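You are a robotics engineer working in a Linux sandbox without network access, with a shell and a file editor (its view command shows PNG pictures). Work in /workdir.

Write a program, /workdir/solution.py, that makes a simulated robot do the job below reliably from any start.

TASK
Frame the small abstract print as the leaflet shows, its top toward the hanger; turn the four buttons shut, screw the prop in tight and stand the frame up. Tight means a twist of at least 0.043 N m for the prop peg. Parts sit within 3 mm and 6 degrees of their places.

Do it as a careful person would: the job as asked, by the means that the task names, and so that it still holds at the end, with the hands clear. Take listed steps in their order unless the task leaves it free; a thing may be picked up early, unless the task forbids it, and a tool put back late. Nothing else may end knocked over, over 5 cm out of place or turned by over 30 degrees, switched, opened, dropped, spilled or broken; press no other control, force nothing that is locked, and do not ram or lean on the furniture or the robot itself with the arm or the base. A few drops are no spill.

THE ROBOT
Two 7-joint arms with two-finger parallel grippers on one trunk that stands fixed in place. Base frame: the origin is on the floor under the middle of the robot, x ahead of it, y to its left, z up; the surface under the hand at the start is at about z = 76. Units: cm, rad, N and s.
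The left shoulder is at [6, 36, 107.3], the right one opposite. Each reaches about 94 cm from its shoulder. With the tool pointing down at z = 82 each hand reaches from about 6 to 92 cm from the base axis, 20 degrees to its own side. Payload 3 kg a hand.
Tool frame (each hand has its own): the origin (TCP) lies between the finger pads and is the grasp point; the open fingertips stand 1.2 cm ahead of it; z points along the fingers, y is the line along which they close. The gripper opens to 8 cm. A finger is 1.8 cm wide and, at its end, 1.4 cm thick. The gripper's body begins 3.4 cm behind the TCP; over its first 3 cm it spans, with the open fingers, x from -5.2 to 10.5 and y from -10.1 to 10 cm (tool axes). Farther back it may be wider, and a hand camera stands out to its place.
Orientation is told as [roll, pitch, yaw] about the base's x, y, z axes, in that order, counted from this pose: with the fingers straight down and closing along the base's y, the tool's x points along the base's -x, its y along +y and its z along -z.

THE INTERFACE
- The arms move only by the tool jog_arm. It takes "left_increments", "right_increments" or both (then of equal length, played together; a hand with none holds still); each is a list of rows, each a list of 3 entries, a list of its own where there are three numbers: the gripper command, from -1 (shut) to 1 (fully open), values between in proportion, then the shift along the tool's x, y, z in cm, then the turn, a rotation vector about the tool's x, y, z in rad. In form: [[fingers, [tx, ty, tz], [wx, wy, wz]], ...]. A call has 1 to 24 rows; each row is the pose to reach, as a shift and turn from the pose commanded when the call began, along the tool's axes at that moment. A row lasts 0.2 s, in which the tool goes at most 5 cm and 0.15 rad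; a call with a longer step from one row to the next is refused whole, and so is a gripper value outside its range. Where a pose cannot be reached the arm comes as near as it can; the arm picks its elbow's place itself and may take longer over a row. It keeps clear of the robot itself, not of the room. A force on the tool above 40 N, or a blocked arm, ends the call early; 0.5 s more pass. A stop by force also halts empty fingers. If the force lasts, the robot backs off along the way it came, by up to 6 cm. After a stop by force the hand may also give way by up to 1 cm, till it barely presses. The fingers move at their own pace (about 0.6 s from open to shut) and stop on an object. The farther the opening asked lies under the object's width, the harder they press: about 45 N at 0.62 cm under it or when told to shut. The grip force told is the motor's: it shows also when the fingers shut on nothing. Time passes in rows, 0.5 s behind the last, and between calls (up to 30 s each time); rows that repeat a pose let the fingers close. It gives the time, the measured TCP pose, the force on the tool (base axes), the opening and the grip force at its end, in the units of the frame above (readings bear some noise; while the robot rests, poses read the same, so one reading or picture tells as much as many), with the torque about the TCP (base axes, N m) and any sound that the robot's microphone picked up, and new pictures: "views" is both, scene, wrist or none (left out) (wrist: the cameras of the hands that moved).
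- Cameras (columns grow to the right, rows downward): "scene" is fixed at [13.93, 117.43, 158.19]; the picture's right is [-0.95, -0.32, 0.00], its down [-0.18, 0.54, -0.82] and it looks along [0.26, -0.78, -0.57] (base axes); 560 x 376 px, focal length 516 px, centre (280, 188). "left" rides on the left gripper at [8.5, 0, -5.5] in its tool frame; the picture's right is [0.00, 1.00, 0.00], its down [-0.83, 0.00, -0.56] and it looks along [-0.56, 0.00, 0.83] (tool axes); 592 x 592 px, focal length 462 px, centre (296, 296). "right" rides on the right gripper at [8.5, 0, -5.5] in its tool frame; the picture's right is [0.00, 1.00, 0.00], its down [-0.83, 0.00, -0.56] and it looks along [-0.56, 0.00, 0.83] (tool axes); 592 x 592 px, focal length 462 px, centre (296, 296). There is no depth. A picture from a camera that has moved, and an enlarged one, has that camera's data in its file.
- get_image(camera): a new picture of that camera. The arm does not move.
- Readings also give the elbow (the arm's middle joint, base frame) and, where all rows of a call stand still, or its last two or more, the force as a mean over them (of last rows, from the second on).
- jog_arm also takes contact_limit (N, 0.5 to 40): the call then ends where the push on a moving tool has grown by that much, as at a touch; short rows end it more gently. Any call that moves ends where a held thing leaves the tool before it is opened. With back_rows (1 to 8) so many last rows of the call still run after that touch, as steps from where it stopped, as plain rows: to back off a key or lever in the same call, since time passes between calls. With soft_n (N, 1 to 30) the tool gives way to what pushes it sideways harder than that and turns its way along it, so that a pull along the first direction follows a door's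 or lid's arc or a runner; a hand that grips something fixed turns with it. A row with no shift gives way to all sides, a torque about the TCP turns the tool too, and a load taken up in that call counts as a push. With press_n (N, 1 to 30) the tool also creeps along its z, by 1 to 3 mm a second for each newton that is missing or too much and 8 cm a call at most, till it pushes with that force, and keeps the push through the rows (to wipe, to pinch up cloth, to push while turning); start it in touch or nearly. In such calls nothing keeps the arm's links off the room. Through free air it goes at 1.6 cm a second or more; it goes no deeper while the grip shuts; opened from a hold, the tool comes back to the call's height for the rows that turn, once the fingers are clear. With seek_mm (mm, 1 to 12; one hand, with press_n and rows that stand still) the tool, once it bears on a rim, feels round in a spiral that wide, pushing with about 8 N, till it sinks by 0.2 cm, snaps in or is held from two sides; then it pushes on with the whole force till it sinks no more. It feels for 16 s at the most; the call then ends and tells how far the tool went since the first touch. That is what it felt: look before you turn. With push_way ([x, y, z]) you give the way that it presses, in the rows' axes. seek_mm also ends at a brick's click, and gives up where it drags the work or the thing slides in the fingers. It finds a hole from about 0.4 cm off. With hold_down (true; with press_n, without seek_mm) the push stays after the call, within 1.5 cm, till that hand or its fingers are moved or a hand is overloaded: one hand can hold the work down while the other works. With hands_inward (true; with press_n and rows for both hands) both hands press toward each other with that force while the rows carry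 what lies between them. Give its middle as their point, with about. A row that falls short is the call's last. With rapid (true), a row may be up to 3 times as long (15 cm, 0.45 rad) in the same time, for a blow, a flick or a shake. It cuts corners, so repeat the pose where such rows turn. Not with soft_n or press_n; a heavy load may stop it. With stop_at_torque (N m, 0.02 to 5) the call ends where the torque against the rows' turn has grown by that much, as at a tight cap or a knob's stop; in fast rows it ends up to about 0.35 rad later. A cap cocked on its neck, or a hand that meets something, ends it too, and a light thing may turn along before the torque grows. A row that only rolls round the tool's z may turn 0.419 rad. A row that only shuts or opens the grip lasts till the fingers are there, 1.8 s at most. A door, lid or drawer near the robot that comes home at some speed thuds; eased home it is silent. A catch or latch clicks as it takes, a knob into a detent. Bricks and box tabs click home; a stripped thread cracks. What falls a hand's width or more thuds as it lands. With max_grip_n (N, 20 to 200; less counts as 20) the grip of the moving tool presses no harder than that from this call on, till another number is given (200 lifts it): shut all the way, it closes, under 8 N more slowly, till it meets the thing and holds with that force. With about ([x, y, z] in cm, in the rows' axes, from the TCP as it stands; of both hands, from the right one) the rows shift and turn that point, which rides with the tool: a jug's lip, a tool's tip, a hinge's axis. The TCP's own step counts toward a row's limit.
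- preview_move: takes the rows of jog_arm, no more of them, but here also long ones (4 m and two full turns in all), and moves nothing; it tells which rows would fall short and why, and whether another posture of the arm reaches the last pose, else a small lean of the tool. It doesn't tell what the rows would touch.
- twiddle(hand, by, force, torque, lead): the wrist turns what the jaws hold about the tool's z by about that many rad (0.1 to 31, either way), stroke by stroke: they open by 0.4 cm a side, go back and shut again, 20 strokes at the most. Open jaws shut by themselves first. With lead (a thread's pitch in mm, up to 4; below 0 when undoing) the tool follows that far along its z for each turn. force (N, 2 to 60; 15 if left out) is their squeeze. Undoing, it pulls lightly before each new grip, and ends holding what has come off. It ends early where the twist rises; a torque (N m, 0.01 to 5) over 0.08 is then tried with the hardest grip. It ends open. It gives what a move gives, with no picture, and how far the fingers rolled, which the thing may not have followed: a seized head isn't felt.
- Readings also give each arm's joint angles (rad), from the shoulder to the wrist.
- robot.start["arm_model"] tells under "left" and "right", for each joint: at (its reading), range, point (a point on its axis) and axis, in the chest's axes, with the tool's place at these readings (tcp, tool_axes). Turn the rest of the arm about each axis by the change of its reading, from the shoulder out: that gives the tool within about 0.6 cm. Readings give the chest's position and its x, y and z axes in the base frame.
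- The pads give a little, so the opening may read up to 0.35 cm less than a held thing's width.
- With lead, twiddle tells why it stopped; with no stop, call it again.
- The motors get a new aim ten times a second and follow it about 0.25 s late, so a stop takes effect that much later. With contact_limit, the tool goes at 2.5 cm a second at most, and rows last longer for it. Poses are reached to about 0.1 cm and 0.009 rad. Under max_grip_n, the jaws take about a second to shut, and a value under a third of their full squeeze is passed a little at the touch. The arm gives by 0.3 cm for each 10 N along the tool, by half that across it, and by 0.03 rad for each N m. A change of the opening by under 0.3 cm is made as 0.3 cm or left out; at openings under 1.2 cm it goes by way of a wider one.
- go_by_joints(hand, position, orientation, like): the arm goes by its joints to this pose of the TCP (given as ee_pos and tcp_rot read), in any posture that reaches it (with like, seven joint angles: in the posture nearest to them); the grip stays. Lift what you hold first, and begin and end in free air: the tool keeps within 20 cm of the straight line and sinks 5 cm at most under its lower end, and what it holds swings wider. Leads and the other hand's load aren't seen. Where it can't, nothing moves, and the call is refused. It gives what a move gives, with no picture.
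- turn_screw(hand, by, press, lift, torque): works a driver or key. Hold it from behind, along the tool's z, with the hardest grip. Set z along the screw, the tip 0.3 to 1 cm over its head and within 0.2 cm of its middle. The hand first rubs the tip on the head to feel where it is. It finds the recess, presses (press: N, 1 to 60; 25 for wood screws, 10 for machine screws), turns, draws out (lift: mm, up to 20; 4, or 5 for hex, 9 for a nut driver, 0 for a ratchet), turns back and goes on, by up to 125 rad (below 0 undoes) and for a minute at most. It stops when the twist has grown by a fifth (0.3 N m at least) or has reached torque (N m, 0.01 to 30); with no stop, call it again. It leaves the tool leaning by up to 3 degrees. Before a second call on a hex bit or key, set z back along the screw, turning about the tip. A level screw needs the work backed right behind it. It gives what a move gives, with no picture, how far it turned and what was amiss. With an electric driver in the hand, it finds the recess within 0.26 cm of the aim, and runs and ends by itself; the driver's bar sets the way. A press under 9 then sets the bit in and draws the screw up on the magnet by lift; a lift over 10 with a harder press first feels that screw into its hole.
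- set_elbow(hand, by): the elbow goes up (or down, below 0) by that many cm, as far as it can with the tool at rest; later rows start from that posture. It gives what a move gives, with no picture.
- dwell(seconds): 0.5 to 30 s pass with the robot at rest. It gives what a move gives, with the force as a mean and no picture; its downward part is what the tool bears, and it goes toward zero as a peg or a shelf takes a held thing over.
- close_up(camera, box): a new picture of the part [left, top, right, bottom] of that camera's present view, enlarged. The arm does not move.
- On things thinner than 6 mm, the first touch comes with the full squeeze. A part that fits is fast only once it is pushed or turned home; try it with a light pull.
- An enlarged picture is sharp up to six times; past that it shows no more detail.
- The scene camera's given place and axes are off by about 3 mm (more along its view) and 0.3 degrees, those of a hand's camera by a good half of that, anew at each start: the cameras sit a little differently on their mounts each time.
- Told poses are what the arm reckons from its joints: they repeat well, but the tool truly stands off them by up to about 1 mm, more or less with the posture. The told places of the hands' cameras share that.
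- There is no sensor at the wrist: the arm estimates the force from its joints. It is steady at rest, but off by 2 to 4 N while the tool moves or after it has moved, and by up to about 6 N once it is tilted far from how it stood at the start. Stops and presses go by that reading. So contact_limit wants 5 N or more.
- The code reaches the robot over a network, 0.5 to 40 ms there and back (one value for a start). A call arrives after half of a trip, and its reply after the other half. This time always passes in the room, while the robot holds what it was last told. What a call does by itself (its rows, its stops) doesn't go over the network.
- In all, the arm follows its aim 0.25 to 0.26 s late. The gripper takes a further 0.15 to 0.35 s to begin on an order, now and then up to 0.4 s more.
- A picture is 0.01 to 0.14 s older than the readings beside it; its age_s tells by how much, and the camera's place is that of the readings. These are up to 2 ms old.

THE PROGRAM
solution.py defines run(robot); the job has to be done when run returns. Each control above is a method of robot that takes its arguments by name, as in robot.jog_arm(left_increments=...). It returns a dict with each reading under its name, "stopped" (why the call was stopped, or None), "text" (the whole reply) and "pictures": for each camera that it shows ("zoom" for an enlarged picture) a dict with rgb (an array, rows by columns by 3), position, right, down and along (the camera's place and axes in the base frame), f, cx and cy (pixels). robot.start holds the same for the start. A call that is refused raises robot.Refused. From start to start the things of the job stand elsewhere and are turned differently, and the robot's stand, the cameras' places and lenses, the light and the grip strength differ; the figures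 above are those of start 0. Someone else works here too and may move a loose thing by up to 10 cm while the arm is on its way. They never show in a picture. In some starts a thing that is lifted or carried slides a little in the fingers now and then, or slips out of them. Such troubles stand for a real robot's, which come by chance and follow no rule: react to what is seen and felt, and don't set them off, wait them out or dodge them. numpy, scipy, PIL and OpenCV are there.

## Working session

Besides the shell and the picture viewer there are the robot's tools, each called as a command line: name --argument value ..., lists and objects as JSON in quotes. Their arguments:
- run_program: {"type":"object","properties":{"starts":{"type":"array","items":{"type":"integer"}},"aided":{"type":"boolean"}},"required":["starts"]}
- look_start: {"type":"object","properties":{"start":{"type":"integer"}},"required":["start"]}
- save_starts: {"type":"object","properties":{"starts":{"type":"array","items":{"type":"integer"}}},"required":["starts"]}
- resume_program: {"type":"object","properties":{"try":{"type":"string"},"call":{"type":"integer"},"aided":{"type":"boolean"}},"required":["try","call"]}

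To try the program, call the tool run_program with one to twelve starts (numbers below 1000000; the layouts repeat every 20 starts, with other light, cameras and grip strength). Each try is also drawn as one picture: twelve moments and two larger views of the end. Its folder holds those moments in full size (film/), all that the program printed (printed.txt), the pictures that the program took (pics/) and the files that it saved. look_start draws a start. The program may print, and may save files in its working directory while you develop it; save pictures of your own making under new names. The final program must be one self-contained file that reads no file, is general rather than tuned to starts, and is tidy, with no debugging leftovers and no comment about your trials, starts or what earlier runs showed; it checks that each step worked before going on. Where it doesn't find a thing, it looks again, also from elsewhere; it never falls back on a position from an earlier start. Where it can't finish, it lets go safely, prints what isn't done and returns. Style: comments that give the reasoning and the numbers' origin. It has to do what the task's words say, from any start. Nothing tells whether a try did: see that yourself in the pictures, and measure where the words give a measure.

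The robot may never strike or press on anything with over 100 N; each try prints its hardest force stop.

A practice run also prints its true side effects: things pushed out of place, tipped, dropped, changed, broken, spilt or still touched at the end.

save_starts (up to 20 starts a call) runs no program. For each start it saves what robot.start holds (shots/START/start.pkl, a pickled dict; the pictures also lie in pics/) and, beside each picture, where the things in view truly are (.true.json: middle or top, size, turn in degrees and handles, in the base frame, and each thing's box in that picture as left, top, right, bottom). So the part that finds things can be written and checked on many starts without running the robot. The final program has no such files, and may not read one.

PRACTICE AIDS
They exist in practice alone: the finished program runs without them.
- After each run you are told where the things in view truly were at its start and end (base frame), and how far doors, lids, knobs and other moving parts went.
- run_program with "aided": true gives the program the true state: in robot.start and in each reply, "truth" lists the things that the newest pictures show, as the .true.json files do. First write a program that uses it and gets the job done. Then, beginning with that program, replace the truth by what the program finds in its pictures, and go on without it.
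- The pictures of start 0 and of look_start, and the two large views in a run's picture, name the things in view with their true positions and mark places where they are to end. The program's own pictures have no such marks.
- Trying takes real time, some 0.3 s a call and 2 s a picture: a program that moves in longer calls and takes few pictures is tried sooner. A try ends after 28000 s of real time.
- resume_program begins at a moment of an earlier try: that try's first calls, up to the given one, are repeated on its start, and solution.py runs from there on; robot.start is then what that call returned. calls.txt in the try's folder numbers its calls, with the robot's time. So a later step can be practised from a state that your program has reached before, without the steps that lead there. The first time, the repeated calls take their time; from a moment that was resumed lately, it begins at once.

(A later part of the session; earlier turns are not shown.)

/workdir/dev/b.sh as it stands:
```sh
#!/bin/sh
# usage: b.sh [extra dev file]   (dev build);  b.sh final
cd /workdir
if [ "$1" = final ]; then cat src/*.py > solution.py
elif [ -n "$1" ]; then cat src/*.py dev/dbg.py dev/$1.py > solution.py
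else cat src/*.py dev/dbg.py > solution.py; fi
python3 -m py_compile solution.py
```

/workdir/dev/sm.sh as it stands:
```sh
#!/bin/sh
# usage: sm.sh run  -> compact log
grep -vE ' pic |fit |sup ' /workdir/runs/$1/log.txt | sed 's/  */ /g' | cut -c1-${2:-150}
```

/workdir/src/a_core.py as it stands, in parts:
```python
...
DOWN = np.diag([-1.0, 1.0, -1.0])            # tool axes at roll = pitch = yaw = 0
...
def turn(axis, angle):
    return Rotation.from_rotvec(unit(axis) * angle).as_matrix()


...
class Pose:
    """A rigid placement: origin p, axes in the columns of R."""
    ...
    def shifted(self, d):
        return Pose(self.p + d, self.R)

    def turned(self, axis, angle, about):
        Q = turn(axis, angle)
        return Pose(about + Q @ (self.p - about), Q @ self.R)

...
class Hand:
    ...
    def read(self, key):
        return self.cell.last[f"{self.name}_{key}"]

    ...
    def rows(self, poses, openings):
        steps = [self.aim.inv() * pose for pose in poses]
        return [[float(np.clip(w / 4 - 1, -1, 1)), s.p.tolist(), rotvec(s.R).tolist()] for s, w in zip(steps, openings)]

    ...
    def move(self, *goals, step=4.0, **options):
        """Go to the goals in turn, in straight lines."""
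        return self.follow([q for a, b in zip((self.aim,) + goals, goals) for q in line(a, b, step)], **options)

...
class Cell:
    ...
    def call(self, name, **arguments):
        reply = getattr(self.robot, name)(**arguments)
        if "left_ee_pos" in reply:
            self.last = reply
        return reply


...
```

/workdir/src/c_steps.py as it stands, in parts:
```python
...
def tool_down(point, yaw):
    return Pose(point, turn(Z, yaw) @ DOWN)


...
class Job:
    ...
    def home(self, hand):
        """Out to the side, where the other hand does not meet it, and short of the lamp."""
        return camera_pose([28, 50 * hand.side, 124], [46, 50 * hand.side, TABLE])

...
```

run_program --starts '[39,52,57,49,47,51,58,50]' --aided true

```text
start 39: the program ran to its end; ended at 276 s after 141 calls; force stops 0; side effects: none; picture: runs/043_start39/film.png
truly, at the start (base frame, cm): small photo frame middle [52.1, 3.8, 77.1], turned -84.0 degrees; small pane middle [37.2, 38.2, 78.7], turned -95.0 degrees; window mount middle [35.9, 22.3, 78.7], turned -95.0 degrees; small abstract print middle [36.5, -20.3, 78.7], turned -90.0 degrees; small backing board middle [36.6, -36.3, 79.2], turned 90.0 degrees; prop peg middle [49.2, -28.1, 80.7], turned -90.0 degrees; spray bottle trigger middle [52.4, 43.6, 98.5], turned to -0.0 degrees (shut 0.0, open 20.0); print board middle [39.0, -28.3, 77.6], turned -90.0 degrees; lower right turn button middle [48.9, -3.8, 78.6], turned to 0.0 degrees (shut 0.0, open 180.0); upper left turn button middle [55.9, 11.4, 78.6], turned to 0.0 degrees (shut 0.0, open 180.0); checked cloth middle [59.9, -38.2, 76.6], its own corners [[66.4, -42.8, 76.5], [68.1, -45.6, 76.3], [68.6, -45.0, 76.1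], [60.2, -37.1, 77.0]], 26% lying open; spray bottle middle [53.0, 40.0, 89.5], turned -80.0 degrees; framing leaflet middle [75.0, 6.8, 88.4], turned -90.0 degrees; upper right turn button middle [59.3, -2.7, 78.6], turned to 0.0 degrees (shut 0.0, open 180.0); lower left turn button middle [45.4, 10.4, 78.6], turned to 0.0 degrees (shut 0.0, open 180.0); marker cap middle [62.5, 28.0, 76.9], turned -108.0 degrees
truly, at the end (base frame, cm): small photo frame middle [48.6, 0.7, 77.1], turned 90.0 degrees; small pane middle [48.7, 0.7, 77.1], turned -90.0 degrees; window mount middle [48.7, 0.7, 77.4], turned -90.0 degrees; small abstract print middle [46.4, -7.5, 79.0], turned -90.0 degrees; small backing board middle [36.6, -36.3, 79.2], turned 90.0 degrees; prop peg middle [49.2, -28.1, 80.7], turned -90.0 degrees; pane board middle [36.5, 30.3, 77.3], turned -95.0 degrees
truly, parts that move: spray bottle trigger turns from 0 (shut) to 20 (open) degrees: -0 at the start, -0 to -0 on the way, -0 at the end; lower right turn button turns from 0 (shut) to 180 (open) degrees: 0 at the start, 0 to 0 on the way, 0 at the end; upper left turn button turns from 0 (shut) to 180 (open) degrees: 0 at the start, 0 to 0 on the way, 0 at the end; upper right turn button turns from 0 (shut) to 180 (open) degrees: 0 at the start, 0 to 0 on the way, 0 at the end; lower left turn button turns from 0 (shut) to 180 (open) degrees: 0 at the start, 0 to 0 on the way, 0 at the end; left table drawer slides from 0 (shut) to 340 (open) mm: 0 at the start, 0 to 0 on the way, 0 at the end
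125 SHORT left [ 45.    3.1 106. ] [ 44.9  -2.4 105.8] can: row 2 (row 2: joint 5, 6 at its end (1 is at the shoulder); short by 2.3 cm and 0.017 rad)']
Stopped: the print could not be turned over. Not done: the print, the backing, the buttons, the peg, standing the frame up.
133 STOP ['let_go'] stopped in row 12 (left hand): the force on the tool changed by as much as was a
136 SHORT left [ 35.   12.  116.7] [ 44.7  -2.4 106. ] can: row 1 (row 1: joint 5, 6 at its end (1 is at the shoulder); short by 0.7 cm and 0.105 rad)']
pinch  0.02 0.03  0.02 0.00 pinch

start 52: the program ran to its end; ended at 270 s after 142 calls; force stops 0; side effects: none; picture: runs/043_start52/film.png
truly, at the start (base frame, cm): small photo frame middle [37.4, 17.0, 77.1], turned 89.0 degrees; small pane middle [32.2, 51.1, 78.7], turned -90.0 degrees; window mount middle [32.1, 35.1, 78.7], turned -90.0 degrees; small abstract print middle [31.0, -4.3, 78.7], turned -92.0 degrees; small backing board middle [30.4, -20.3, 79.2], turned 88.0 degrees; prop peg middle [43.5, -12.8, 80.7], turned -92.0 degrees; spray bottle middle [48.0, 55.0, 89.5], turned -80.0 degrees; lower left turn button middle [43.3, 9.7, 78.6], turned to 0.0 degrees (shut 0.0, open 180.0); pane board middle [32.1, 43.1, 77.3], turned -90.0 degrees; sand abstract print middle [65.6, -8.3, 76.0], its own corners [[51.5, 3.1, 76.0], [50.2, -17.9, 76.0], [79.8, -19.7, 76.0], [81.1, 1.3, 76.0]], 100% lying open; kitten print middle [65.9, -8.2, 76.1], its own corners [[51.6, 3.1, 76.1], [50.5, -17.9, 76.1], [80.1, -19.4, 76.1], [81.2, 1.5, 76.1]], 100% lying open; rust abstract print middle [66.1, -8.1, 76.1], its own corners [[51.7, 3.1, 76.1], [50.7, -17.9, 76.1], [80.4, -19.2, 76.1], [81.4, 1.8,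 76.1]], 100% lying open; dry-wipe marker middle [52.6, 44.6, 76.9], turned -108.0 degrees; lower right turn button middle [41.5, 24.1, 78.6], turned to 0.0 degrees (shut 0.0, open 180.0); upper right turn button middle [31.0, 24.2, 78.6], turned to 0.0 degrees (shut 0.0, open 180.0); upper left turn button middle [32.8, 9.8, 78.6], turned to 0.0 degrees (shut 0.0, open 180.0)
truly, at the end (base frame, cm): small photo frame middle [44.2, 15.1, 77.1], turned 89.0 degrees; small pane middle [44.1, 15.0, 77.1], turned -91.0 degrees; window mount middle [44.2, 15.1, 77.4], turned -91.0 degrees; small abstract print middle [40.5, 1.4, 78.7], turned -85.0 degrees; small backing board middle [30.4, -20.3, 79.2], turned 88.0 degrees; prop peg middle [43.5, -12.8, 80.7], turned -92.0 degrees; spray bottle trigger middle [47.4, 58.6, 98.5], turned to -0.0 degrees (shut 0.0, open 20.0); spray bottle middle [48.0, 55.0, 89.5], turned -80.0 degrees; pane board middle [32.1, 43.1, 77.3], turned -90.0 degrees; dry-wipe marker middle [52.6, 44.6, 76.9], turned -108.0 degrees
truly, parts that move: lower left turn button turns from 0 (shut) to 180 (open) degrees: 0 at the start, 0 to 0 on the way, 0 at the end; lower right turn button turns from 0 (shut) to 180 (open) degrees: 0 at the start, 0 to 0 on the way, 0 at the end; upper right turn button turns from 0 (shut) to 180 (open) degrees: 0 at the start, 0 to 0 on the way, 0 at the end; upper left turn button turns from 0 (shut) to 180 (open) degrees: 0 at the start, 0 to 0 on the way, 0 at the end; left table drawer slides from 0 (shut) to 340 (open) mm: 0 at the start, 0 to 0 on the way, 0 at the end; right table drawer slides from 0 (shut) to 340 (open) mm: 0 at the start, 0 to 0 on the way, 0 at the end; spray bottle trigger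 turns from 0 (shut) to 20 (open) degrees: -0 at the start, -0 to -0 on the way, -0 at the end
125 SHORT left [ 45.    9.1 106. ] [ 38.8   5.1 105.8] can: row 4 (row 4: joint 5, 6 at its end (1 is at the shoulder); short by 3.8 cm and 0.017 rad)']
126 SHORT left [ 45.   19.1 106. ] [ 39.1   5.8 105.7] can: row 1 (row 1: joint 5, 6 at its end (1 is at the shoulder); short by 3.0 cm and 0.0 rad)']
Stopped: the print could not be turned over. Not done: the print, the backing, the buttons, the peg, standing the frame up.
134 STOP ['let_go'] stopped in row 9 (left hand): the force on the tool changed by as much as was as
137 SHORT left [ 35.   12.  116.7] [ 39.    5.7 105.9] can: row 1 (row 1: joint 5, 6 at its end (1 is at the shoulder); short by 0.5 cm and 0.105 rad)']
pinch  0.06 0.06  0.05 0.06 pinch

start 57: the program ran to its end; ended at 621 s after 282 calls; force stops 0; side effects: none; picture: runs/043_start57/film.png
truly, at the start (base frame, cm): small photo frame middle [31.9, 1.5, 77.1], turned -87.0 degrees; small pane middle [30.7, 35.1, 78.7], turned -91.0 degrees; window mount middle [30.5, 19.1, 78.7], turned -91.0 degrees; small abstract print middle [31.9, -16.0, 78.7], turned -92.0 degrees; small backing board middle [31.4, -31.9, 79.2], turned 88.0 degrees; prop peg middle [44.3, -24.2, 80.7], turned -92.0 degrees; spray bottle trigger middle [47.4, 43.6, 98.5], turned to -0.0 degrees (shut 0.0, open 20.0); spray bottle middle [48.0, 40.0, 89.5], turned -80.0 degrees; upper left turn button middle [36.1, 8.9, 78.6], turned to 0.0 degrees (shut 0.0, open 180.0); sand abstract print middle [65.6, -23.3, 76.0], its own corners [[51.4, -11.9, 76.0], [50.2, -32.9, 76.0], [79.8, -34.7, 76.0], [81.1, -13.7, 76.0]], 100% lying open; kitten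 print middle [65.8, -23.2, 76.1], its own corners [[51.6, -11.9, 76.1], [50.5, -32.9, 76.1], [80.1, -34.4, 76.1], [81.2, -13.5, 76.1]], 100% lying open; rust abstract print middle [66.1, -23.1, 76.1], its own corners [[51.7, -11.9, 76.1], [50.7, -32.9, 76.1], [80.4, -34.2, 76.1], [81.4, -13.2, 76.1]], 100% lying open; dry-wipe marker middle [52.6, 29.6, 76.9], turned -108.0 degrees; checked cloth middle [54.9, -38.2, 76.6], its own corners [[61.4, -42.8, 76.5], [63.1, -45.6, 76.3], [63.6, -45.0, 76.1], [55.2, -37.1, 77.0]], 26% lying open; marker cap middle [57.5, 28.0, 76.9], turned -108.0 degrees; pane board middle [30.6, 27.1, 77.3], turned -91.0 degrees
truly, at the end (base frame, cm): small photo frame middle [46.2, 1.4, 86.3], turned 90.0 degrees; small pane middle [46.2, 1.5, 86.2], turned -90.0 degrees; window mount middle [46.5, 1.5, 86.1], turned -90.0 degrees; small abstract print middle [46.7, 1.5, 86.0], turned -90.0 degrees; small backing board middle [47.6, 1.5, 86.0], turned 90.0 degrees; prop peg middle [49.2, 1.5, 77.7], turned -85.0 degrees; spray bottle trigger middle [47.4, 43.6, 98.5], turned to -0.0 degrees (shut 0.0, open 20.0); spray bottle middle [48.0, 40.0, 89.5], turned -80.0 degrees
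truly, parts that move: spray bottle trigger turns from 0 (shut) to 20 (open) degrees: -0 at the start, -0 to -0 on the way, -0 at the end; upper left turn button turns from 0 (shut) to 180 (open) degrees: 0 at the start, 0 to 91.3 on the way, 91.3 at the end; lower left turn button turns from 0 (shut) to 180 (open) degrees: 0 at the start, 0 to 90.4 on the way, 90.4 at the end; upper right turn button turns from 0 (shut) to 180 (open) degrees: 0 at the start, 0 to 92.1 on the way, 92.1 at the end; lower right turn button turns from 0 (shut) to 180 (open) degrees: 0 at the start, 0 to 91.3 on the way, 91.3 at the end; left table drawer slides from 0 (shut) to 340 (open) mm: 0 at the start, 0 to 0 on the way, 0 at the end
The print is framed and the frame stands.
pinch  0.05 0.06  0.03 0.03 pinch  0.01 0.01  0.03 0.03 b-0 b1 b2 b2 pm0.36 pm0.04 pm0.02 tilt 38/0.68 tilt 109/0.83

start 49: the program ran to its end; ended at 654 s after 290 calls; force stops 0; side effects: none; picture: runs/043_start49/film.png
truly, at the start (base frame, cm): small photo frame middle [74.2, 5.7, 77.1], turned 87.0 degrees; small pane middle [66.0, 40.4, 78.7], turned -85.0 degrees; window mount middle [67.4, 24.5, 78.7], turned -85.0 degrees; small abstract print middle [66.4, -13.5, 78.7], turned -87.0 degrees; small backing board middle [67.4, -29.4, 79.2], turned 93.0 degrees; prop peg middle [79.6, -20.9, 80.7], turned -87.0 degrees; print board middle [69.4, -21.3, 77.6], turned -87.0 degrees; pane board middle [66.7, 32.4, 77.3], turned -85.0 degrees; upper right turn button middle [68.0, 13.2, 78.6], turned to 0.0 degrees (shut 0.0, open 180.0); spray bottle trigger middle [82.4, 48.6, 98.5], turned to -0.0 degrees (shut 0.0, open 20.0); checked cloth middle [89.8, -33.2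, 76.6], its own corners [[96.4, -37.8, 76.5], [98.1, -40.6, 76.3], [98.6, -40.0, 76.1], [90.2, -32.1, 76.9]], 26% lying open; upper left turn button middle [69.3, -1.3, 78.6], turned to 0.0 degrees (shut 0.0, open 180.0); lower right turn button middle [78.5, 12.7, 78.6], turned to 0.0 degrees (shut 0.0, open 180.0); spray bottle middle [83.0, 45.0, 89.5], turned -80.0 degrees; lower left turn button middle [79.8, -1.8, 78.6], turned to 0.0 degrees (shut 0.0, open 180.0); dry-wipe marker middle [87.6, 34.6, 76.9], turned -108.0 degrees
truly, at the end (base frame, cm): small photo frame middle [75.4, 4.7, 86.3], turned 90.0 degrees; small pane middle [75.4, 4.7, 86.2], turned -90.0 degrees; window mount middle [75.6, 4.8, 86.1], turned -90.0 degrees; small abstract print middle [75.9, 4.8, 86.0], turned -90.0 degrees; small backing board middle [76.7, 4.7, 85.9], turned 90.0 degrees; prop peg middle [78.4, 4.7, 77.7], turned -87.0 degrees
truly, parts that move: upper right turn button turns from 0 (shut) to 180 (open) degrees: 0 at the start, 0 to 91.4 on the way, 91.4 at the end; spray bottle trigger turns from 0 (shut) to 20 (open) degrees: -0 at the start, -0 to -0 on the way, -0 at the end; upper left turn button turns from 0 (shut) to 180 (open) degrees: 0 at the start, 0 to 88.8 on the way, 88.8 at the end; lower right turn button turns from 0 (shut) to 180 (open) degrees: 0 at the start, 0 to 91.3 on the way, 91.3 at the end; lower left turn button turns from 0 (shut) to 180 (open) degrees: 0 at the start, 0 to 87.6 on the way, 87.6 at the end; left table drawer slides from 0 (shut) to 340 (open) mm: 0 at the start, 0 to 0 on the way, 0 at the end; right table drawer slides from 0 (shut) to 340 (open) mm: 0 at the start, 0 to 0 on the way, 0 at the end
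26 SHORT right [ 72.7  14.7 102.9] [ 68.7  11.8 104.3]  can: row 8 (row 8: the arm is stretched; short by 0.8 cm and 0.07 rad)']
The print is framed and the frame stands.
pinch  0.07 0.06  0.04 0.06 pinch  0.03 0.04  0.39 0.03 0.04 b0 b4 b7 b7 pm0.07 pm0.05 pm0.03 tilt 39/0.75 tilt 109/0.73

start 47: the program ran to its end; ended at 648 s after 285 calls; force stops 0; side effects: none; picture: runs/043_start47/film.png
truly, at the start (base frame, cm): small photo frame middle [50.4, 4.3, 77.1], turned 94.0 degrees; small pane middle [47.3, 40.3, 78.7], turned -89.0 degrees; window mount middle [47.7, 24.3, 78.7], turned -89.0 degrees; small abstract print middle [46.0, -13.0, 78.7], turned -90.0 degrees; small backing board middle [46.1, -29.0, 79.2], turned 90.0 degrees; prop peg middle [58.8, -20.9, 80.7], turned -90.0 degrees; lower right turn button middle [53.9, 11.8, 78.6], turned to 0.0 degrees (shut 0.0, open 180.0); upper right turn button middle [43.4, 11.0, 78.6], turned to 0.0 degrees (shut 0.0, open 180.0); print board middle [48.5, -21.0, 77.6], turned -90.0 degrees; spray bottle trigger middle [62.4, 48.6, 98.5], turned to -0.0 degrees (shut 0.0, open 20.0); pane board middle [47.5, 32.3, 77.3], turned -89.0 degrees; upper left turn button middle [46.4, -3.2, 78.6], turned to 0.0 degrees (shut 0.0, open 180.0); lower left turn button middle [56.9, -2.4, 78.6], turned to 0.0 degrees (shut 0.0, open 180.0); checked cloth middle [69.9, -33.2, 76.6], its own corners [[76.4, -37.8, 76.5], [78.1, -40.6, 76.3], [78.6, -40.0, 76.1], [70.2, -32.1, 77.0]], 26% lying open; spray bottle middle [63.0, 45.0, 89.5], turned -80.0 degrees; dry-wipe marker middle [67.6, 34.6, 76.9], turned -108.0 degrees
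truly, at the end (base frame, cm): small photo frame middle [60.7, 5.0, 86.3], turned 90.0 degrees; window mount middle [60.9, 5.1, 86.1], turned -90.0 degrees; small abstract print middle [61.2, 5.1, 86.0], turned -90.0 degrees; small backing board middle [62.0, 5.1, 85.9], turned 90.0 degrees; prop peg middle [63.7, 5.1, 77.7], turned -85.0 degrees; spray bottle trigger middle [62.4, 48.6, 98.5], turned to -0.0 degrees (shut 0.0, open 20.0); spray bottle middle [63.0, 45.0, 89.5], turned -80.0 degrees
truly, parts that move: lower right turn button turns from 0 (shut) to 180 (open) degrees: 0 at the start, 0 to 92.2 on the way, 92.2 at the end; upper right turn button turns from 0 (shut) to 180 (open) degrees: 0 at the start, 0 to 92.2 on the way, 92.2 at the end; spray bottle trigger turns from 0 (shut) to 20 (open) degrees: -0 at the start, -0 to -0 on the way, -0 at the end; upper left turn button turns from 0 (shut) to 180 (open) degrees: 0 at the start, 0 to 90.7 on the way, 90.7 at the end; lower left turn button turns from 0 (shut) to 180 (open) degrees: 0 at the start, 0 to 87.6 on the way, 87.6 at the end; left table drawer slides from 0 (shut) to 340 (open) mm: 0 at the start, 0 to 0 on the way, 0 at the end; right table drawer slides from 0 (shut) to 340 (open) mm: 0 at the start, 0 to 0 on the way, 0 at the end
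The print is framed and the frame stands.
pinch  0.05 0.05  0.05 0.04 pinch  0.04 0.04  0.04 0.01 b0 b4 b5 b5 pm0.27 pm0.01 pm0.04 tilt 38/0.86 tilt 109/0.80

start 51: the program ran to its end; ended at 654 s after 286 calls; force stops 0; side effects: none; picture: runs/043_start51/film.png
truly, at the start (base frame, cm): small photo frame middle [50.0, 1.7, 77.1], turned 97.0 degrees; small pane middle [41.0, 36.7, 78.7], turned -87.0 degrees; window mount middle [41.8, 20.7, 78.7], turned -87.0 degrees; small abstract print middle [41.3, -21.6, 78.7], turned -92.0 degrees; small backing board middle [40.7, -37.6, 79.2], turned 88.0 degrees; prop peg middle [53.6, -29.9, 80.7], turned -92.0 degrees; upper right turn button middle [42.7, 8.0, 78.6], turned to 0.0 degrees (shut 0.0, open 180.0); lower right turn button middle [53.1, 9.3, 78.6], turned to 0.0 degrees (shut 0.0, open 180.0); pane board middle [41.4, 28.7, 77.3], turned -87.0 degrees; spray bottle trigger middle [57.4, 43.6, 98.5], turned to -0.0 degrees (shut 0.0, open 20.0); spray bottle middle [58.0, 40.0, 89.5], turned -80.0 degrees; dry-wipe marker middle [62.6, 29.6, 76.9], turned -108.0 degrees; checked cloth middle [64.9, -38.2, 76.6], its own corners [[71.4, -42.8, 76.5], [73.1, -45.6, 76.3], [73.6, -45.0, 76.1], [65.2, -37.1, 77.0]], 26% lying open; upper left turn button middle [46.4, -6.0, 78.6], turned to 0.0 degrees (shut 0.0, open 180.0); sand abstract print middle [75.6, -23.3, 76.0], its own corners [[61.4, -11.9, 76.0], [60.2, -32.9, 76.0], [89.8, -34.7, 76.0], [91.1, -13.7, 76.0]], 100% lying open; kitten print middle [75.8, -23.2, 76.1], its own corners [[61.6, -11.9, 76.1], [60.5, -32.9, 76.1], [90.1, -34.4, 76.1], [91.2, -13.5, 76.1]], 100% lying open
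truly, at the end (base frame, cm): small photo frame middle [55.7, -0.9, 86.3], turned 90.0 degrees; window mount middle [56.0, -0.8, 86.1], turned -90.0 degrees; small abstract print middle [56.3, -0.8, 86.0], turned -90.0 degrees; small backing board middle [57.1, -0.8, 86.0], turned 90.0 degrees; prop peg middle [58.7, -0.9, 77.7], turned -82.0 degrees; spray bottle middle [58.0, 40.0, 89.5], turned -80.0 degrees
truly, parts that move: upper right turn button turns from 0 (shut) to 180 (open) degrees: 0 at the start, 0 to 91.8 on the way, 91.8 at the end; lower right turn button turns from 0 (shut) to 180 (open) degrees: 0 at the start, 0 to 91.5 on the way, 91.5 at the end; spray bottle trigger turns from 0 (shut) to 20 (open) degrees: -0 at the start, -0 to -0 on the way, -0 at the end; upper left turn button turns from 0 (shut) to 180 (open) degrees: 0 at the start, 0 to 89 on the way, 89 at the end; lower left turn button turns from 0 (shut) to 180 (open) degrees: 0 at the start, 0 to 88.6 on the way, 88.6 at the end; left table drawer slides from 0 (shut) to 340 (open) mm: 0 at the start, 0 to 0 on the way, 0 at the end; right table drawer slides from 0 (shut) to 340 (open) mm: 0 at the start, 0 to 0 on the way, 0 at the end
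The print is framed and the frame stands.
pinch  0.03 0.02  -0.01 -0.01 pinch  0.56 -0.01 -0.01  0.02 0.01 b2 b5 b8 b8 pm0.11 pm0.02 pm0.04 tilt 38/0.83 tilt 109/0.82

start 58: the program ran to its end; ended at 621 s after 277 calls; force stops 0; side effects: none; picture: runs/043_start58/film.png
truly, at the start (base frame, cm): small photo frame middle [51.8, 8.4, 77.1], turned 82.0 degrees; small pane middle [41.0, 47.9, 78.7], turned -86.0 degrees; window mount middle [42.1, 31.9, 78.7], turned -86.0 degrees; small abstract print middle [40.9, -11.2, 78.7], turned -89.0 degrees; small backing board middle [41.3, -27.2, 79.2], turned 91.0 degrees; prop peg middle [53.9, -19.0, 80.7], turned -89.0 degrees; spray bottle trigger middle [57.4, 53.6, 98.5], turned to -0.0 degrees (shut 0.0, open 20.0); spray bottle middle [58.0, 50.0, 89.5], turned -80.0 degrees; dry-wipe marker middle [62.6, 39.6, 76.9], turned -108.0 degrees; marker cap middle [67.5, 38.0, 76.9], turned -108.0 degrees; tumbler middle [73.0, 41.0, 80.6], turned -90.0 degrees; checked cloth middle [64.9, -28.2, 76.6], its own corners [[71.4, -32.8, 76.5], [73.1, -35.6, 76.3], [73.6, -35.0, 76.1], [65.2, -27.1, 77.0]], 26% lying open; sand abstract print middle [75.6, -13.3, 76.0], its own corners [[61.5, -1.9, 76.0], [60.2, -22.9, 76.0], [89.8, -24.7, 76.0], [91.1, -3.7, 76.0]], 100% lying open; lower left turn button middle [56.7, 0.5, 78.6], turned to 0.0 degrees (shut 0.0, open 180.0); kitten print middle [75.8, -13.2, 76.1], its own corners [[61.6, -1.9, 76.1], [60.5, -22.9, 76.1], [90.1, -24.4, 76.1], [91.2, -3.5, 76.1]], 100% lying open; rust abstract print middle [76.1, -13.1, 76.1], its own corners [[61.7, -1.9, 76.1], [60.7, -22.9, 76.1], [90.4, -24.2, 76.1], [91.4, -3.2, 76.1]], 100%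 lying open
truly, at the end (base frame, cm): small photo frame middle [55.5, 10.4, 86.3], turned 90.0 degrees; small pane middle [55.5, 10.5, 86.2], turned -90.0 degrees; window mount middle [55.8, 10.5, 86.1], turned -90.0 degrees; small abstract print middle [56.0, 10.5, 86.0], turned -90.0 degrees; small backing board middle [56.9, 10.5, 86.0], turned 90.0 degrees; prop peg middle [58.5, 10.5, 77.7], turned -86.0 degrees; spray bottle trigger middle [57.4, 53.6, 98.5], turned to -0.0 degrees (shut 0.0, open 20.0); spray bottle middle [58.0, 50.0, 89.5], turned -80.0 degrees; pane board middle [41.6, 39.9, 77.3], turned -86.0 degrees
truly, parts that move: spray bottle trigger turns from 0 (shut) to 20 (open) degrees: -0 at the start, -0 to -0 on the way, -0 at the end; lower left turn button turns from 0 (shut) to 180 (open) degrees: 0 at the start, 0 to 89.9 on the way, 89.9 at the end; lower right turn button turns from 0 (shut) to 180 (open) degrees: 0 at the start, 0 to 92.3 on the way, 92.3 at the end; upper right turn button turns from 0 (shut) to 180 (open) degrees: 0 at the start, 0 to 92.4 on the way, 92.4 at the end; upper left turn button turns from 0 (shut) to 180 (open) degrees: 0 at the start, 0 to 91.8 on the way, 91.8 at the end; left table drawer slides from 0 (shut) to 340 (open) mm: 0 at the start, 0 to 0 on the way, 0 at the end; right table drawer slides from 0 (shut) to 340 (open) mm: 0 at the start, 0 to 0 on the way, 0 at the end
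The print is framed and the frame stands.
pinch  0.08 0.10  0.07 0.05 pinch  0.06 0.07  -0.00 -0.02 b-0 b1 b2 b2 pm0.11 pm0.06 pm0.03 tilt 39/0.74 tilt 109/0.81

start 50: the program ran to its end; ended at 646 s after 281 calls; force stops 0; side effects: none; picture: runs/043_start50/film.png
truly, at the start (base frame, cm): small photo frame middle [59.8, 1.5, 77.1], turned 92.0 degrees; small pane middle [52.7, 38.2, 78.7], turned -90.0 degrees; window mount middle [52.8, 22.2, 78.7], turned -90.0 degrees; small abstract print middle [51.1, -19.2, 78.7], turned -89.0 degrees; small backing board middle [51.4, -35.2, 79.2], turned 91.0 degrees; prop peg middle [63.9, -26.8, 80.7], turned -89.0 degrees; spray bottle trigger middle [67.4, 43.6, 98.5], turned to -0.0 degrees (shut 0.0, open 20.0); upper right turn button middle [53.1, 8.5, 78.6], turned to 0.0 degrees (shut 0.0, open 180.0); print board middle [53.7, -27.1, 77.6], turned -89.0 degrees; pane board middle [52.7, 30.2, 77.3], turned -90.0 degrees; upper left turn button middle [55.5, -5.9, 78.6], turned to 0.0 degrees (shut 0.0, open 180.0); spray bottle middle [68.0, 40.0, 89.5], turned -80.0 degrees; lower right turn button middle [63.6, 8.8, 78.6], turned to 0.0 degrees (shut 0.0, open 180.0); lower left turn button middle [66.0, -5.6, 78.6], turned to 0.0 degrees (shut 0.0, open 180.0); dry-wipe marker middle [72.6, 29.6, 76.9], turned -108.0 degrees; marker cap middle [77.5, 28.0, 76.9], turned -108.0 degrees
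truly, at the end (base frame, cm): small photo frame middle [66.0, -0.1, 86.3], turned 90.0 degrees; small pane middle [65.9, 0.0, 86.3], turned -90.0 degrees; window mount middle [66.2, 0.0, 86.2], turned -90.0 degrees; small abstract print middle [66.5, 0.0, 86.1], turned -90.0 degrees; small backing board middle [67.2, 0.0, 85.9], turned 90.0 degrees; prop peg middle [68.9, 0.0, 77.7], turned -84.0 degrees
truly, parts that move: spray bottle trigger turns from 0 (shut) to 20 (open) degrees: -0 at the start, -0 to -0 on the way, -0 at the end; upper right turn button turns from 0 (shut) to 180 (open) degrees: 0 at the start, 0 to 90.9 on the way, 90.9 at the end; upper left turn button turns from 0 (shut) to 180 (open) degrees: 0 at the start, 0 to 88 on the way, 88 at the end; lower right turn button turns from 0 (shut) to 180 (open) degrees: 0 at the start, 0 to 93 on the way, 93 at the end; lower left turn button turns from 0 (shut) to 180 (open) degrees: 0 at the start, 0 to 87.3 on the way, 87.3 at the end; left table drawer slides from 0 (shut) to 340 (open) mm: 0 at the start, 0 to 0 on the way, 0 at the end; right table drawer slides from 0 (shut) to 340 (open) mm: 0 at the start, 0 to 0 on the way, 0 at the end
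The print is framed and the frame stands.
pinch  0.07 0.05  0.05 0.06 pinch  0.03 0.06  0.01 0.00 b-0 b4 b7 b6 pm0.19 pm0.04 pm0.06 tilt 38/0.81 tilt 109/0.76
```

```bash
cd /workdir; for s in 39 52 57; do dev/sm.sh 043_start$s 190 | grep -v ' T ' | grep -B11 -A3 'turn_over' | head -20; echo; done; sed -n '118,130p' runs/043_start39/calls.txt
```

```text
111 r jog park<put_print [ 34.96 -49.9 116.7 ] F [-1. -1.2 -1.1] w 8.0 q [-0.2, -0.6, -0.1, 2.4, -0.2, 1.6, -0.3] 
112 l jog unwind<pick_by_edge [ 34.94 11.91 116.7 ] F [0.8 0.3 1.6] w 7.58 q [-0.1, -0.5, 0.5, 2.2, 0.4, 1.6, 0.4] 
113 l go_ unwind<pick_by_edge [ 34.95 11.97 116.64] F [ 2. 1.1 -0.5] w 7.58 q [-0.0, -0.5, 0.5, 2.2, 0.3, 1.6, 0.4] 
114 l jog look_down<measure [ 38.66 -14.18 104.07] F [ 3.6 -0.7 2. ] w 7.58 q [0.2, 0.4, 0.7, 1.8, 0.3, 1.3, 0.7] 
116 l jog pinch_up<pick_by_edge [ 34.91 -14.72 95.24] F [2. 0.3 1.7] w 3.01 q [0.3, 0.4, 0.8, 2.1, -0.3, 0.9, -0.3] 
117 l jog pinch_up<pick_by_edge [ 34.99 -13.07 81.73] F [2.5 0.8 0.8] w 3.01 q [0.3, 0.7, 0.5, 2.3, -1.1, -0.2, -1.4] 
118 l jog pinch_up<pick_by_edge [ 34.93 -14.74 79.24] F [4. 0.2 2.3] w 3.01 q [0.5, 0.7, 0.3, 2.2, -1.0, -0.2, -1.4] 
119 l jog pinch_up<pick_by_edge [ 35.03 -14.8 79.48] F [ 2.1 -0.1 7.1] w 1.91 q [0.5, 0.7, 0.3, 2.2, -1.0, -0.3, -1.4] 
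120 l jog pinch_up<pick_by_edge [ 35. -15.24 83.76] F [ 1.6 -1.6 2.6] w 0.64 q [0.5, 0.7, 0.3, 2.2, -1.0, -0.4, -1.4] 
121 l jog pinch_up<pick_by_edge [ 34.97 -16.84 86.33] F [ 3.6 -0.6 1.2] w 0.23 q [0.5, 0.6, 0.3, 2.2, -1.0, -0.5, -1.4] 
122 l jog pinch_up<pick_by_edge [ 34.95 -16.87 91.41] F [1.8 0.3 0.3] w 0.23 q [0.4, 0.5, 0.4, 2.2, -1.2, -0.4, -1.2] 
123 l jog turn_over<put_print [ 35. -16.84 106. ] F [ 3.1 -1. 0.6] w 0.23 q [0.5, 0.3, 0.3, 1.9, -2.1, -0.6, -0.0] 
124 l jog turn_over<put_print [ 44.92 -6.84 106. ] F [3.9 0.8 0.9] w 0.23 q [-0.3, 0.6, 1.1, 1.8, -2.9, -0.6, 0.4] 
125 l jog turn_over<put_print [ 44.89 -2.42 105.85] F [1. 0. 0.2] w 0.23 q [-0.5, 0.6, 1.2, 1.9, -2.9, -0.6, 0.3] 
 SHORT ['left hand out of reach, approached as far as the arm can: row 2 (row 2: joint 5, 6 at its end (1 is at the shoulder); short by 2.3 cm and 0.017 rad)']
126 r jog let_go [ 35.01 -49.97 116.7 ] F [ 0.7 0.7 -0.5] w 8.0 q [-0.2, -0.6, -0.1, 2.4, -0.2, 1.6, -0.3] 
127 r jog unwind<park [ 34.94 -36.07 116.66] F [ 0.2 -1.5 -0.2] w 8.0 q [-0.1, -0.7, 0.1, 2.4, 0.0, 1.6, -0.1] 

112 r jog park<put_print [ 34.93 -50.02 116.66] F [1. 2.9 0.1] w 8.0 q [-0.2, -0.6, -0.1, 2.4, -0.2, 1.6, -0.3] 
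113 l jog unwind<pick_by_edge [ 35.01 11.99 116.63] F [-0.2 -0.8 -1.5] w 7.66 q [0.1, -0.5, 0.4, 2.2, 0.3, 1.6, 0.4] 
114 l go_ unwind<pick_by_edge [ 35.01 12. 116.64] F [-0.2 -1. -1.3] w 7.66 q [0.0, -0.5, 0.5, 2.2, 0.3, 1.6, 0.4] 
115 l jog look_down<measure [ 33.21 1.75 104.17] F [-1.8 0.8 -1. ] w 7.66 q [0.1, -0.2, 0.6, 2.3, 0.6, 1.4, 0.3] 
117 l jog pinch_up<pick_by_edge [29.82 1.27 95.2 ] F [-1. -1.1 -0.5] w 3.06 q [0.3, -0.2, 0.7, 2.6, 0.2, 0.7, -0.8] 
118 l jog pinch_up<pick_by_edge [29.87 2.86 81.68] F [-0.2 -1.4 -0.5] w 3.06 q [2.4, -1.0, -2.1, 2.6, -2.0, 0.2, -1.1] 
119 l jog pinch_up<pick_by_edge [29.8 1.29 79.27] F [ 0.2 -0.1 -1.5] w 3.06 q [2.5, -1.1, -2.1, 2.5, -2.1, 0.3, -1.0] 
120 l jog pinch_up<pick_by_edge [29.79 1.27 79.47] F [0.3 0.1 2.6] w 1.9 q [2.5, -1.1, -2.1, 2.5, -2.1, 0.3, -1.0] 
121 l jog pinch_up<pick_by_edge [29.84 0.77 83.76] F [ 0.2 -1.7 0.9] w 0.64 q [2.4, -1.1, -2.1, 2.6, -2.2, 0.2, -1.0] 
122 l jog pinch_up<pick_by_edge [29.68 -0.88 86.31] F [ 0.5 -0.3 -1.4] w 0.23 q [2.4, -1.2, -2.0, 2.6, -2.2, 0.2, -1.0] 
123 l jog pinch_up<pick_by_edge [29.74 -0.8 91.33] F [-0.1 -0.9 -1.3] w 0.23 q [2.3, -1.0, -1.9, 2.6, -2.0, 0.1, -1.0] 
124 l jog turn_over<put_print [ 29.71 -0.89 106.01] F [ 0.4 -0.2 -1.3] w 0.23 q [1.8, -0.2, -1.2, 2.4, -2.1, -0.6, -0.3] 
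125 l jog turn_over<put_print [ 38.79 5.1 105.85] F [ 0.6 -0.2 -0.9] w 0.23 q [2.1, -0.6, -1.6, 2.2, -2.9, -0.6, 0.2] 
 SHORT ['left hand out of reach, approached as far as the arm can: row 4 (row 4: joint 5, 6 at its end (1 is at the shoulder); short by 3.8 cm and 0.017 rad)']
126 l jog turn_over<put_print [ 39.07 5.84 105.73] F [ 0.4 -0.6 -0.9] w 0.23 q [2.1, -0.6, -1.6, 2.2, -2.9, -0.6, 0.2] 
 SHORT ['left hand out of reach, approached as far as the arm can: row 1 (row 1: joint 5, 6 at its end (1 is at the shoulder); short by 3.0 cm and 0.0 rad)']
127 r jog let_go [ 34.98 -50. 116.64] F [ 1.3 1.4 -0.1] w 8.0 q [-0.2, -0.6, -0.1, 2.4, -0.2, 1.6, -0.3] 
128 r jog unwind<park [ 34.89 -35.99 116.67] F [ 0.7 0.3 -0.1] w 8.0 q [-0.1, -0.7, 0.1, 2.4, 0.0, 1.6, -0.1] 

115 r jog park<put_print [ 34.98 -50.06 116.68] F [1. 1.3 1.8] w 7.99 q [-0.2, -0.6, -0.1, 2.4, -0.2, 1.6, -0.3] 
116 l jog unwind<pick_by_edge [ 34.94 11.98 116.65] F [-0.6 0.1 -0.1] w 7.56 q [0.1, -0.5, 0.4, 2.2, 0.3, 1.6, 0.4] 
117 l go_ unwind<pick_by_edge [ 35.01 12.02 116.64] F [-0.8 0.6 1.1] w 7.56 q [0.0, -0.5, 0.5, 2.2, 0.3, 1.6, 0.4] 
118 l jog look_down<measure [ 34.02 -9.91 104.12] F [ 0.2 -0.3 1.1] w 7.56 q [0.2, 0.2, 0.7, 2.0, 0.5, 1.2, 0.6] 
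120 l jog pinch_up<pick_by_edge [ 30.43 -10.22 95.19] F [-1.2 1. 0.6] w 2.97 q [0.3, 0.1, 0.8, 2.3, -0.1, 0.8, -0.4] 
121 l jog pinch_up<pick_by_edge [30.6 -8.54 81.74] F [-0.4 1.1 0.5] w 2.97 q [0.2, 0.6, 0.6, 2.6, -0.5, -0.3, -2.0] 
122 l jog pinch_up<pick_by_edge [ 30.49 -10.28 79.22] F [0.5 1.3 2.1] w 2.97 q [0.4, 0.6, 0.5, 2.5, -0.4, -0.3, -2.0] 
123 l jog pinch_up<pick_by_edge [ 30.51 -10.31 79.45] F [0.2 1.3 5.7] w 1.92 q [0.4, 0.6, 0.5, 2.5, -0.4, -0.4, -2.0] 
124 l jog pinch_up<pick_by_edge [ 30.48 -10.7 83.73] F [-0.1 0.5 2.3] w 0.65 q [0.2, 0.6, 0.7, 2.5, -0.5, -0.4, -2.0] 
125 l jog pinch_up<pick_by_edge [ 30.46 -12.34 86.32] F [0.9 0.5 1. ] w 0.24 q [0.1, 0.7, 0.7, 2.5, -0.5, -0.5, -2.0] 
126 l jog pinch_up<pick_by_edge [ 30.41 -12.34 91.36] F [0.1 0.3 0.3] w 0.24 q [-0.1, 0.6, 0.9, 2.6, -0.6, -0.4, -1.9] 
127 l jog turn_over<put_print [ 30.48 -12.32 106.13] F [-0.4 1.8 0. ] w 0.24 q [-0.8, 0.6, 1.7, 2.5, -0.8, 0.1, -1.7] 
128 l go_ turn_over<put_print [ 40.03 11.58 106. ] F [-0.1 2. 2. ] w 0.24 q [-0.0, -0.5, 0.4, 2.7, 1.2, 1.1, -0.4] 
129 r jog measure<measure_frame [ 44.71 -14.93 101.22] F [ 2.9 5.9 -0.8] w 7.99 q [-0.0, -0.2, 0.2, 2.6, 1.4, 1.2, 0.8] 
131 l jog hover<lay_in [46.06 4.87 92.2 ] F [-1.2 1.1 1.5] w 0.24 q [0.0, 0.1, 0.5, 2.5, 1.5, 0.7, -0.7] 
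133 l jog line_up<lay_in [45.99 4.95 87.22] F [-0.4 -0.3 1.8] w 0.24 q [0.0, 0.2, 0.5, 2.4, 1.6, 0.6, -0.9] 

118 219.7 s jog_arm
119 225.2 s jog_arm
120 230.5 s jog_arm
121 233.5 s jog_arm
122 234.8 s jog_arm
123 236.2 s jog_arm
124 237.6 s jog_arm
125 238.7 s jog_arm
126 239.4 s jog_arm
127 241.5 s jog_arm
128 242.2 s go_by_joints
129 244.3 s jog_arm
130 249.6 s jog_arm
```

```bash
cd /workdir; cat > dev/d31.py <<'E'


def run(robot):
    j=Job(robot); h=j.left; h.asked=0
    def tr(goal,like):
        try:
            r=j.cell.call("go_by_joints", hand='left', position=goal.p.tolist(), like=like, orientation=Rotation.from_matrix(goal.R @ DOWN).as_euler("xyz").tolist())
            print('OK',goal.p,r['left_joint angles'],r['left_opening'],r['stopped'],r['clock']); h.aim=goal; return True
        except robot.Refused as e: print('refused',goal.p,str(e)[:400]); return False
    over = turn(h.aim.R[:, 2], math.pi) @ h.aim.R
    h.move(h.aim.shifted(Z*6)); print(h.read('joint angles'),j.cell.last['clock'])
    free=j.home(h).shifted(-Y*38)
    (tr(Pose([40,10,106],over),[-1, 0.5, 1.1, 2.4, 0.3, 0.7, -0.2]) or
     tr(free,[-0.5, -0.6, 0, 2.3, 0, 1.6, 0]) or tr(tool_down([40,10,106],0),[-0.5, -0.6, 0, 2.3, 0, 1.6, 0]))
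    print(h.move(Pose([44,10,100],over)),h.read('joint angles'))
E
dev/b.sh d31
```

```text
(no output)
```

resume_program --try "043_start39" --call 122 --aided true

```text
start 39: the program ran to its end; ended at 241 s after 5 calls; force stops 0; side effects: fr print is still touched; picture: runs/044_start39/film.png
truly, at the start (base frame, cm): small photo frame middle [52.1, 3.8, 77.1], turned -84.0 degrees; small pane middle [37.2, 38.2, 78.7], turned -95.0 degrees; window mount middle [35.9, 22.3, 78.7], turned -95.0 degrees; small abstract print middle [36.5, -20.3, 78.7], turned -90.0 degrees; small backing board middle [36.6, -36.3, 79.2], turned 90.0 degrees; prop peg middle [49.2, -28.1, 80.7], turned -90.0 degrees; spray bottle trigger middle [52.4, 43.6, 98.5], turned to -0.0 degrees (shut 0.0, open 20.0); print board middle [39.0, -28.3, 77.6], turned -90.0 degrees; lower right turn button middle [48.9, -3.8, 78.6], turned to 0.0 degrees (shut 0.0, open 180.0); upper left turn button middle [55.9, 11.4, 78.6], turned to 0.0 degrees (shut 0.0, open 180.0); checked cloth middle [59.9, -38.2, 76.6], its own corners [[66.4, -42.8, 76.5], [68.1, -45.6, 76.3], [68.6, -45.0, 76.1], [60.2, -37.1, 77.0]], 26% lying open; spray bottle middle [53.0, 40.0, 89.5], turned -80.0 degrees; framing leaflet middle [75.0, 6.8, 88.4], turned -90.0 degrees; upper right turn button middle [59.3, -2.7, 78.6], turned to 0.0 degrees (shut 0.0, open 180.0); lower left turn button middle [45.4, 10.4, 78.6], turned to 0.0 degrees (shut 0.0, open 180.0); marker cap middle [62.5, 28.0, 76.9], turned -108.0 degrees
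truly, at the end (base frame, cm): small photo frame middle [48.6, 0.7, 77.1], turned 90.0 degrees; small backing board middle [36.6, -36.3, 79.2], turned 90.0 degrees; prop peg middle [49.2, -28.1, 80.7], turned -90.0 degrees; upper right turn button middle [42.1, 7.9, 78.6], turned to 0.0 degrees (shut 0.0, open 180.0); upper left turn button middle [44.2, -6.5, 78.6], turned to 0.0 degrees (shut 0.0, open 180.0); pane board middle [36.5, 30.3, 77.3], turned -95.0 degrees; framing leaflet middle [75.0, 6.8, 88.4], turned -90.0 degrees; dry-wipe marker middle [57.6, 29.6, 76.9], turned -108.0 degrees; marker cap middle [62.5, 28.0, 76.9], turned -108.0 degrees; spray bottle middle [53.0, 40.0, 89.5], turned -80.0 degrees; spray bottle trigger middle [52.4, 43.6, 98.5], turned to -0.0 degrees (shut 0.0, open 20.0); print board middle [39.1, -28.3, 77.6], turned -90.0 degrees; tumbler middle [68.0, 31.0, 80.6], turned -90.0 degrees
truly, parts that move: spray bottle trigger turns from 0 (shut) to 20 (open) degrees: -0 at the start, -0 to -0 on the way, -0 at the end; lower right turn button turns from 0 (shut) to 180 (open) degrees: 0 at the start, 0 to 0 on the way, 0 at the end; upper left turn button turns from 0 (shut) to 180 (open) degrees: 0 at the start, 0 to 0 on the way, 0 at the end; upper right turn button turns from 0 (shut) to 180 (open) degrees: 0 at the start, 0 to 0 on the way, 0 at the end; lower left turn button turns from 0 (shut) to 180 (open) degrees: 0 at the start, 0 to 0 on the way, 0 at the end; left table drawer slides from 0 (shut) to 340 (open) mm: 0 at the start, 0 to 0 on the way, 0 at the end
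[0.188, 0.483, 0.627, 2.079, -1.796, -0.347, -0.541] 235.8
refused [ 40.  10. 106.] it found no way there; nothing moved
refused [ 34.97  12.   116.65] it found no way there; nothing moved
refused [ 40.  10. 106.] it found no way there; nothing moved
2 SHORT left [ 44.  10. 100.] [42.2  4.9 99.3] can: row 21 (row 21: joint 6, 7 at its end (1 is at the shoulder); short by 0.9 cm and 0.105 rad)']
out of reach [-0.642, 0.44, 1.0, 2.239, -2.255, -0.571, 2.07]
```

resume_program --try "043_start52" --call 123 --aided true

```text
start 52: the program ran to its end; ended at 238 s after 6 calls; force stops 0; side effects: fr print is still touched; picture: runs/045_start52/film.png
truly, at the start (base frame, cm): small photo frame middle [37.4, 17.0, 77.1], turned 89.0 degrees; small pane middle [32.2, 51.1, 78.7], turned -90.0 degrees; window mount middle [32.1, 35.1, 78.7], turned -90.0 degrees; small abstract print middle [31.0, -4.3, 78.7], turned -92.0 degrees; small backing board middle [30.4, -20.3, 79.2], turned 88.0 degrees; prop peg middle [43.5, -12.8, 80.7], turned -92.0 degrees; spray bottle middle [48.0, 55.0, 89.5], turned -80.0 degrees; lower left turn button middle [43.3, 9.7, 78.6], turned to 0.0 degrees (shut 0.0, open 180.0); pane board middle [32.1, 43.1, 77.3], turned -90.0 degrees; sand abstract print middle [65.6, -8.3, 76.0], its own corners [[51.5, 3.1, 76.0], [50.2, -17.9, 76.0], [79.8, -19.7, 76.0], [81.1, 1.3, 76.0]], 100% lying open; kitten print middle [65.9, -8.2, 76.1], its own corners [[51.6, 3.1, 76.1], [50.5, -17.9, 76.1], [80.1, -19.4, 76.1], [81.2, 1.5, 76.1]], 100% lying open; rust abstract print middle [66.1, -8.1, 76.1], its own corners [[51.7, 3.1, 76.1], [50.7, -17.9, 76.1], [80.4, -19.2, 76.1], [81.4, 1.8, 76.1]], 100% lying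 open; dry-wipe marker middle [52.6, 44.6, 76.9], turned -108.0 degrees; lower right turn button middle [41.5, 24.1, 78.6], turned to 0.0 degrees (shut 0.0, open 180.0); upper right turn button middle [31.0, 24.2, 78.6], turned to 0.0 degrees (shut 0.0, open 180.0); upper left turn button middle [32.8, 9.8, 78.6], turned to 0.0 degrees (shut 0.0, open 180.0)
truly, at the end (base frame, cm): small photo frame middle [44.2, 15.1, 77.1], turned 89.0 degrees; small pane middle [44.1, 15.0, 77.1], turned -91.0 degrees; window mount middle [44.2, 15.1, 77.4], turned -91.0 degrees; small abstract print middle [41.7, 4.6, 95.5], turned -92.0 degrees; small backing board middle [30.4, -20.3, 79.2], turned 88.0 degrees; upper left turn button middle [39.6, 8.0, 78.6], turned to 0.0 degrees (shut 0.0, open 180.0); lower right turn button middle [48.3, 22.3, 78.6], turned to 0.0 degrees (shut 0.0, open 180.0); upper right turn button middle [37.8, 22.4, 78.6], turned to 0.0 degrees (shut 0.0, open 180.0); framing leaflet middle [70.0, 21.8, 88.4], turned -90.0 degrees; print board middle [33.2, -12.4, 77.6], turned -92.0 degrees; sand abstract print middle [65.6, -8.3, 76.0], its own corners [[51.5, 3.1, 76.0], [50.2, -17.9, 76.0], [79.8, -19.7, 76.0], [81.1, 1.3, 76.0]], 100% lying open; kitten print middle [65.9, -8.2, 76.1], its own corners [[51.6, 3.1, 76.1], [50.5, -17.9, 76.1], [80.1, -19.4, 76.1], [81.2, 1.5, 76.1]], 100% lying open; rust abstract print middle [66.1, -8.1, 76.1], its own corners [[51.7, 3.1, 76.1], [50.7, -17.9, 76.1], [80.4, -19.2, 76.1], [81.4, 1.8, 76.1]], 100% lying open; left table drawer middle [39.7, 29.0, 67.1], slid to 0.0 (shut 0.0, open 34.0); checked cloth middle [54.9, -23.2, 76.6], its own corners [[61.4, -27.8, 76.5], [63.1, -30.6, 76.3], [63.6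, -30.0, 76.1], [55.2, -22.1, 77.0]], 26% lying open; pane board middle [32.1, 43.1, 77.3], turned -90.0 degrees
truly, parts that move: lower left turn button turns from 0 (shut) to 180 (open) degrees: 0 at the start, 0 to 0 on the way, 0 at the end; lower right turn button turns from 0 (shut) to 180 (open) degrees: 0 at the start, 0 to 0 on the way, 0 at the end; upper right turn button turns from 0 (shut) to 180 (open) degrees: 0 at the start, 0 to 0 on the way, 0 at the end; upper left turn button turns from 0 (shut) to 180 (open) degrees: 0 at the start, 0 to 0 on the way, 0 at the end; left table drawer slides from 0 (shut) to 340 (open) mm: 0 at the start, 0 to 0 on the way, 0 at the end; right table drawer slides from 0 (shut) to 340 (open) mm: 0 at the start, 0 to 0 on the way, 0 at the end
[2.292, -0.557, -1.754, 2.595, -1.934, -0.239, -0.796] 232.4
refused [ 40.  10. 106.] it found no way there; nothing moved
refused [ 34.97  12.   116.65] it found no way there; nothing moved
refused [ 40.  10. 106.] it found no way there; nothing moved
3 SHORT left [ 44.  10. 100.] [43.3  9.4 99.7] can: row 1 (row 1: joint 5, 6 at its end (1 is at the shoulder); short by 0.9 cm and 0.122 rad)']
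out of reach [2.246, -0.696, -1.826, 2.142, -2.875, -0.572, -2.993]
```

```bash
cd /workdir; cat > dev/d32.py <<'E'


def run(robot):
    j=Job(robot); h=j.left; h.asked=0
    a=h.aim; over = turn(a.R[:, 2], math.pi) @ a.R
    fy=0.7 if a.p[1]<-10 else 15.1; fx=46 if a.p[1]<-10 else 42
    hov=Pose([fx,fy+4.2,92],over); low=Pose([fx,fy+4.2,84],over)
    def up(z,d=(0,0,0)): return np.array([*a.p[:2],z])+d
    def roll(p,e,sg=-1,pw=2): return [Pose(p,a.R)]+[Pose(p,a.R).turned(a.R[:,2],sg*math.pi*s,p).shifted((e-p)*s**pw) for s in (0.25,0.5,0.75,1)]
    C={}
    C['A']=roll(up(99),np.array([40,fy+22,99]))
    C['inplace']=roll(up(99),up(99))
    C['rev']=[Pose(up(94),a.R),tool_down(up(99),-math.pi/2),tool_down([40,fy+4,101],0)]
    C['rev0']=[tool_down(up(100),-math.pi/2),tool_down([40,fy+4,101],0)]
    C['steep']=[tool_down(up(100),-math.pi+0.01),tool_down(up(100),-math.pi/2),tool_down([40,fy+4,101],0)]
    C['steepfar']=[tool_down(up(100,(6,0,0)),-math.pi+0.01),tool_down(up(100,(6,0,0)),-math.pi/2),tool_down([42,fy+4,101],0)]
    C['steepleft']=[tool_down(up(100,(4,12,0)),-math.pi+0.01),tool_down(up(100,(6,12,0)),-math.pi/2),tool_down([42,fy+4,101],0)]
    for k,path in C.items():
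        poses=path+[hov,low]
        r=robot.preview_move(left_increments=h.rows(poses,[0]*len(poses)))
        print(k,{q:v for q,v in r.items() if q not in('text','truth','pictures')} if k in('A','rev') else '',r['text'][:330])
E
dev/b.sh d32
```

```text
(no output)
```

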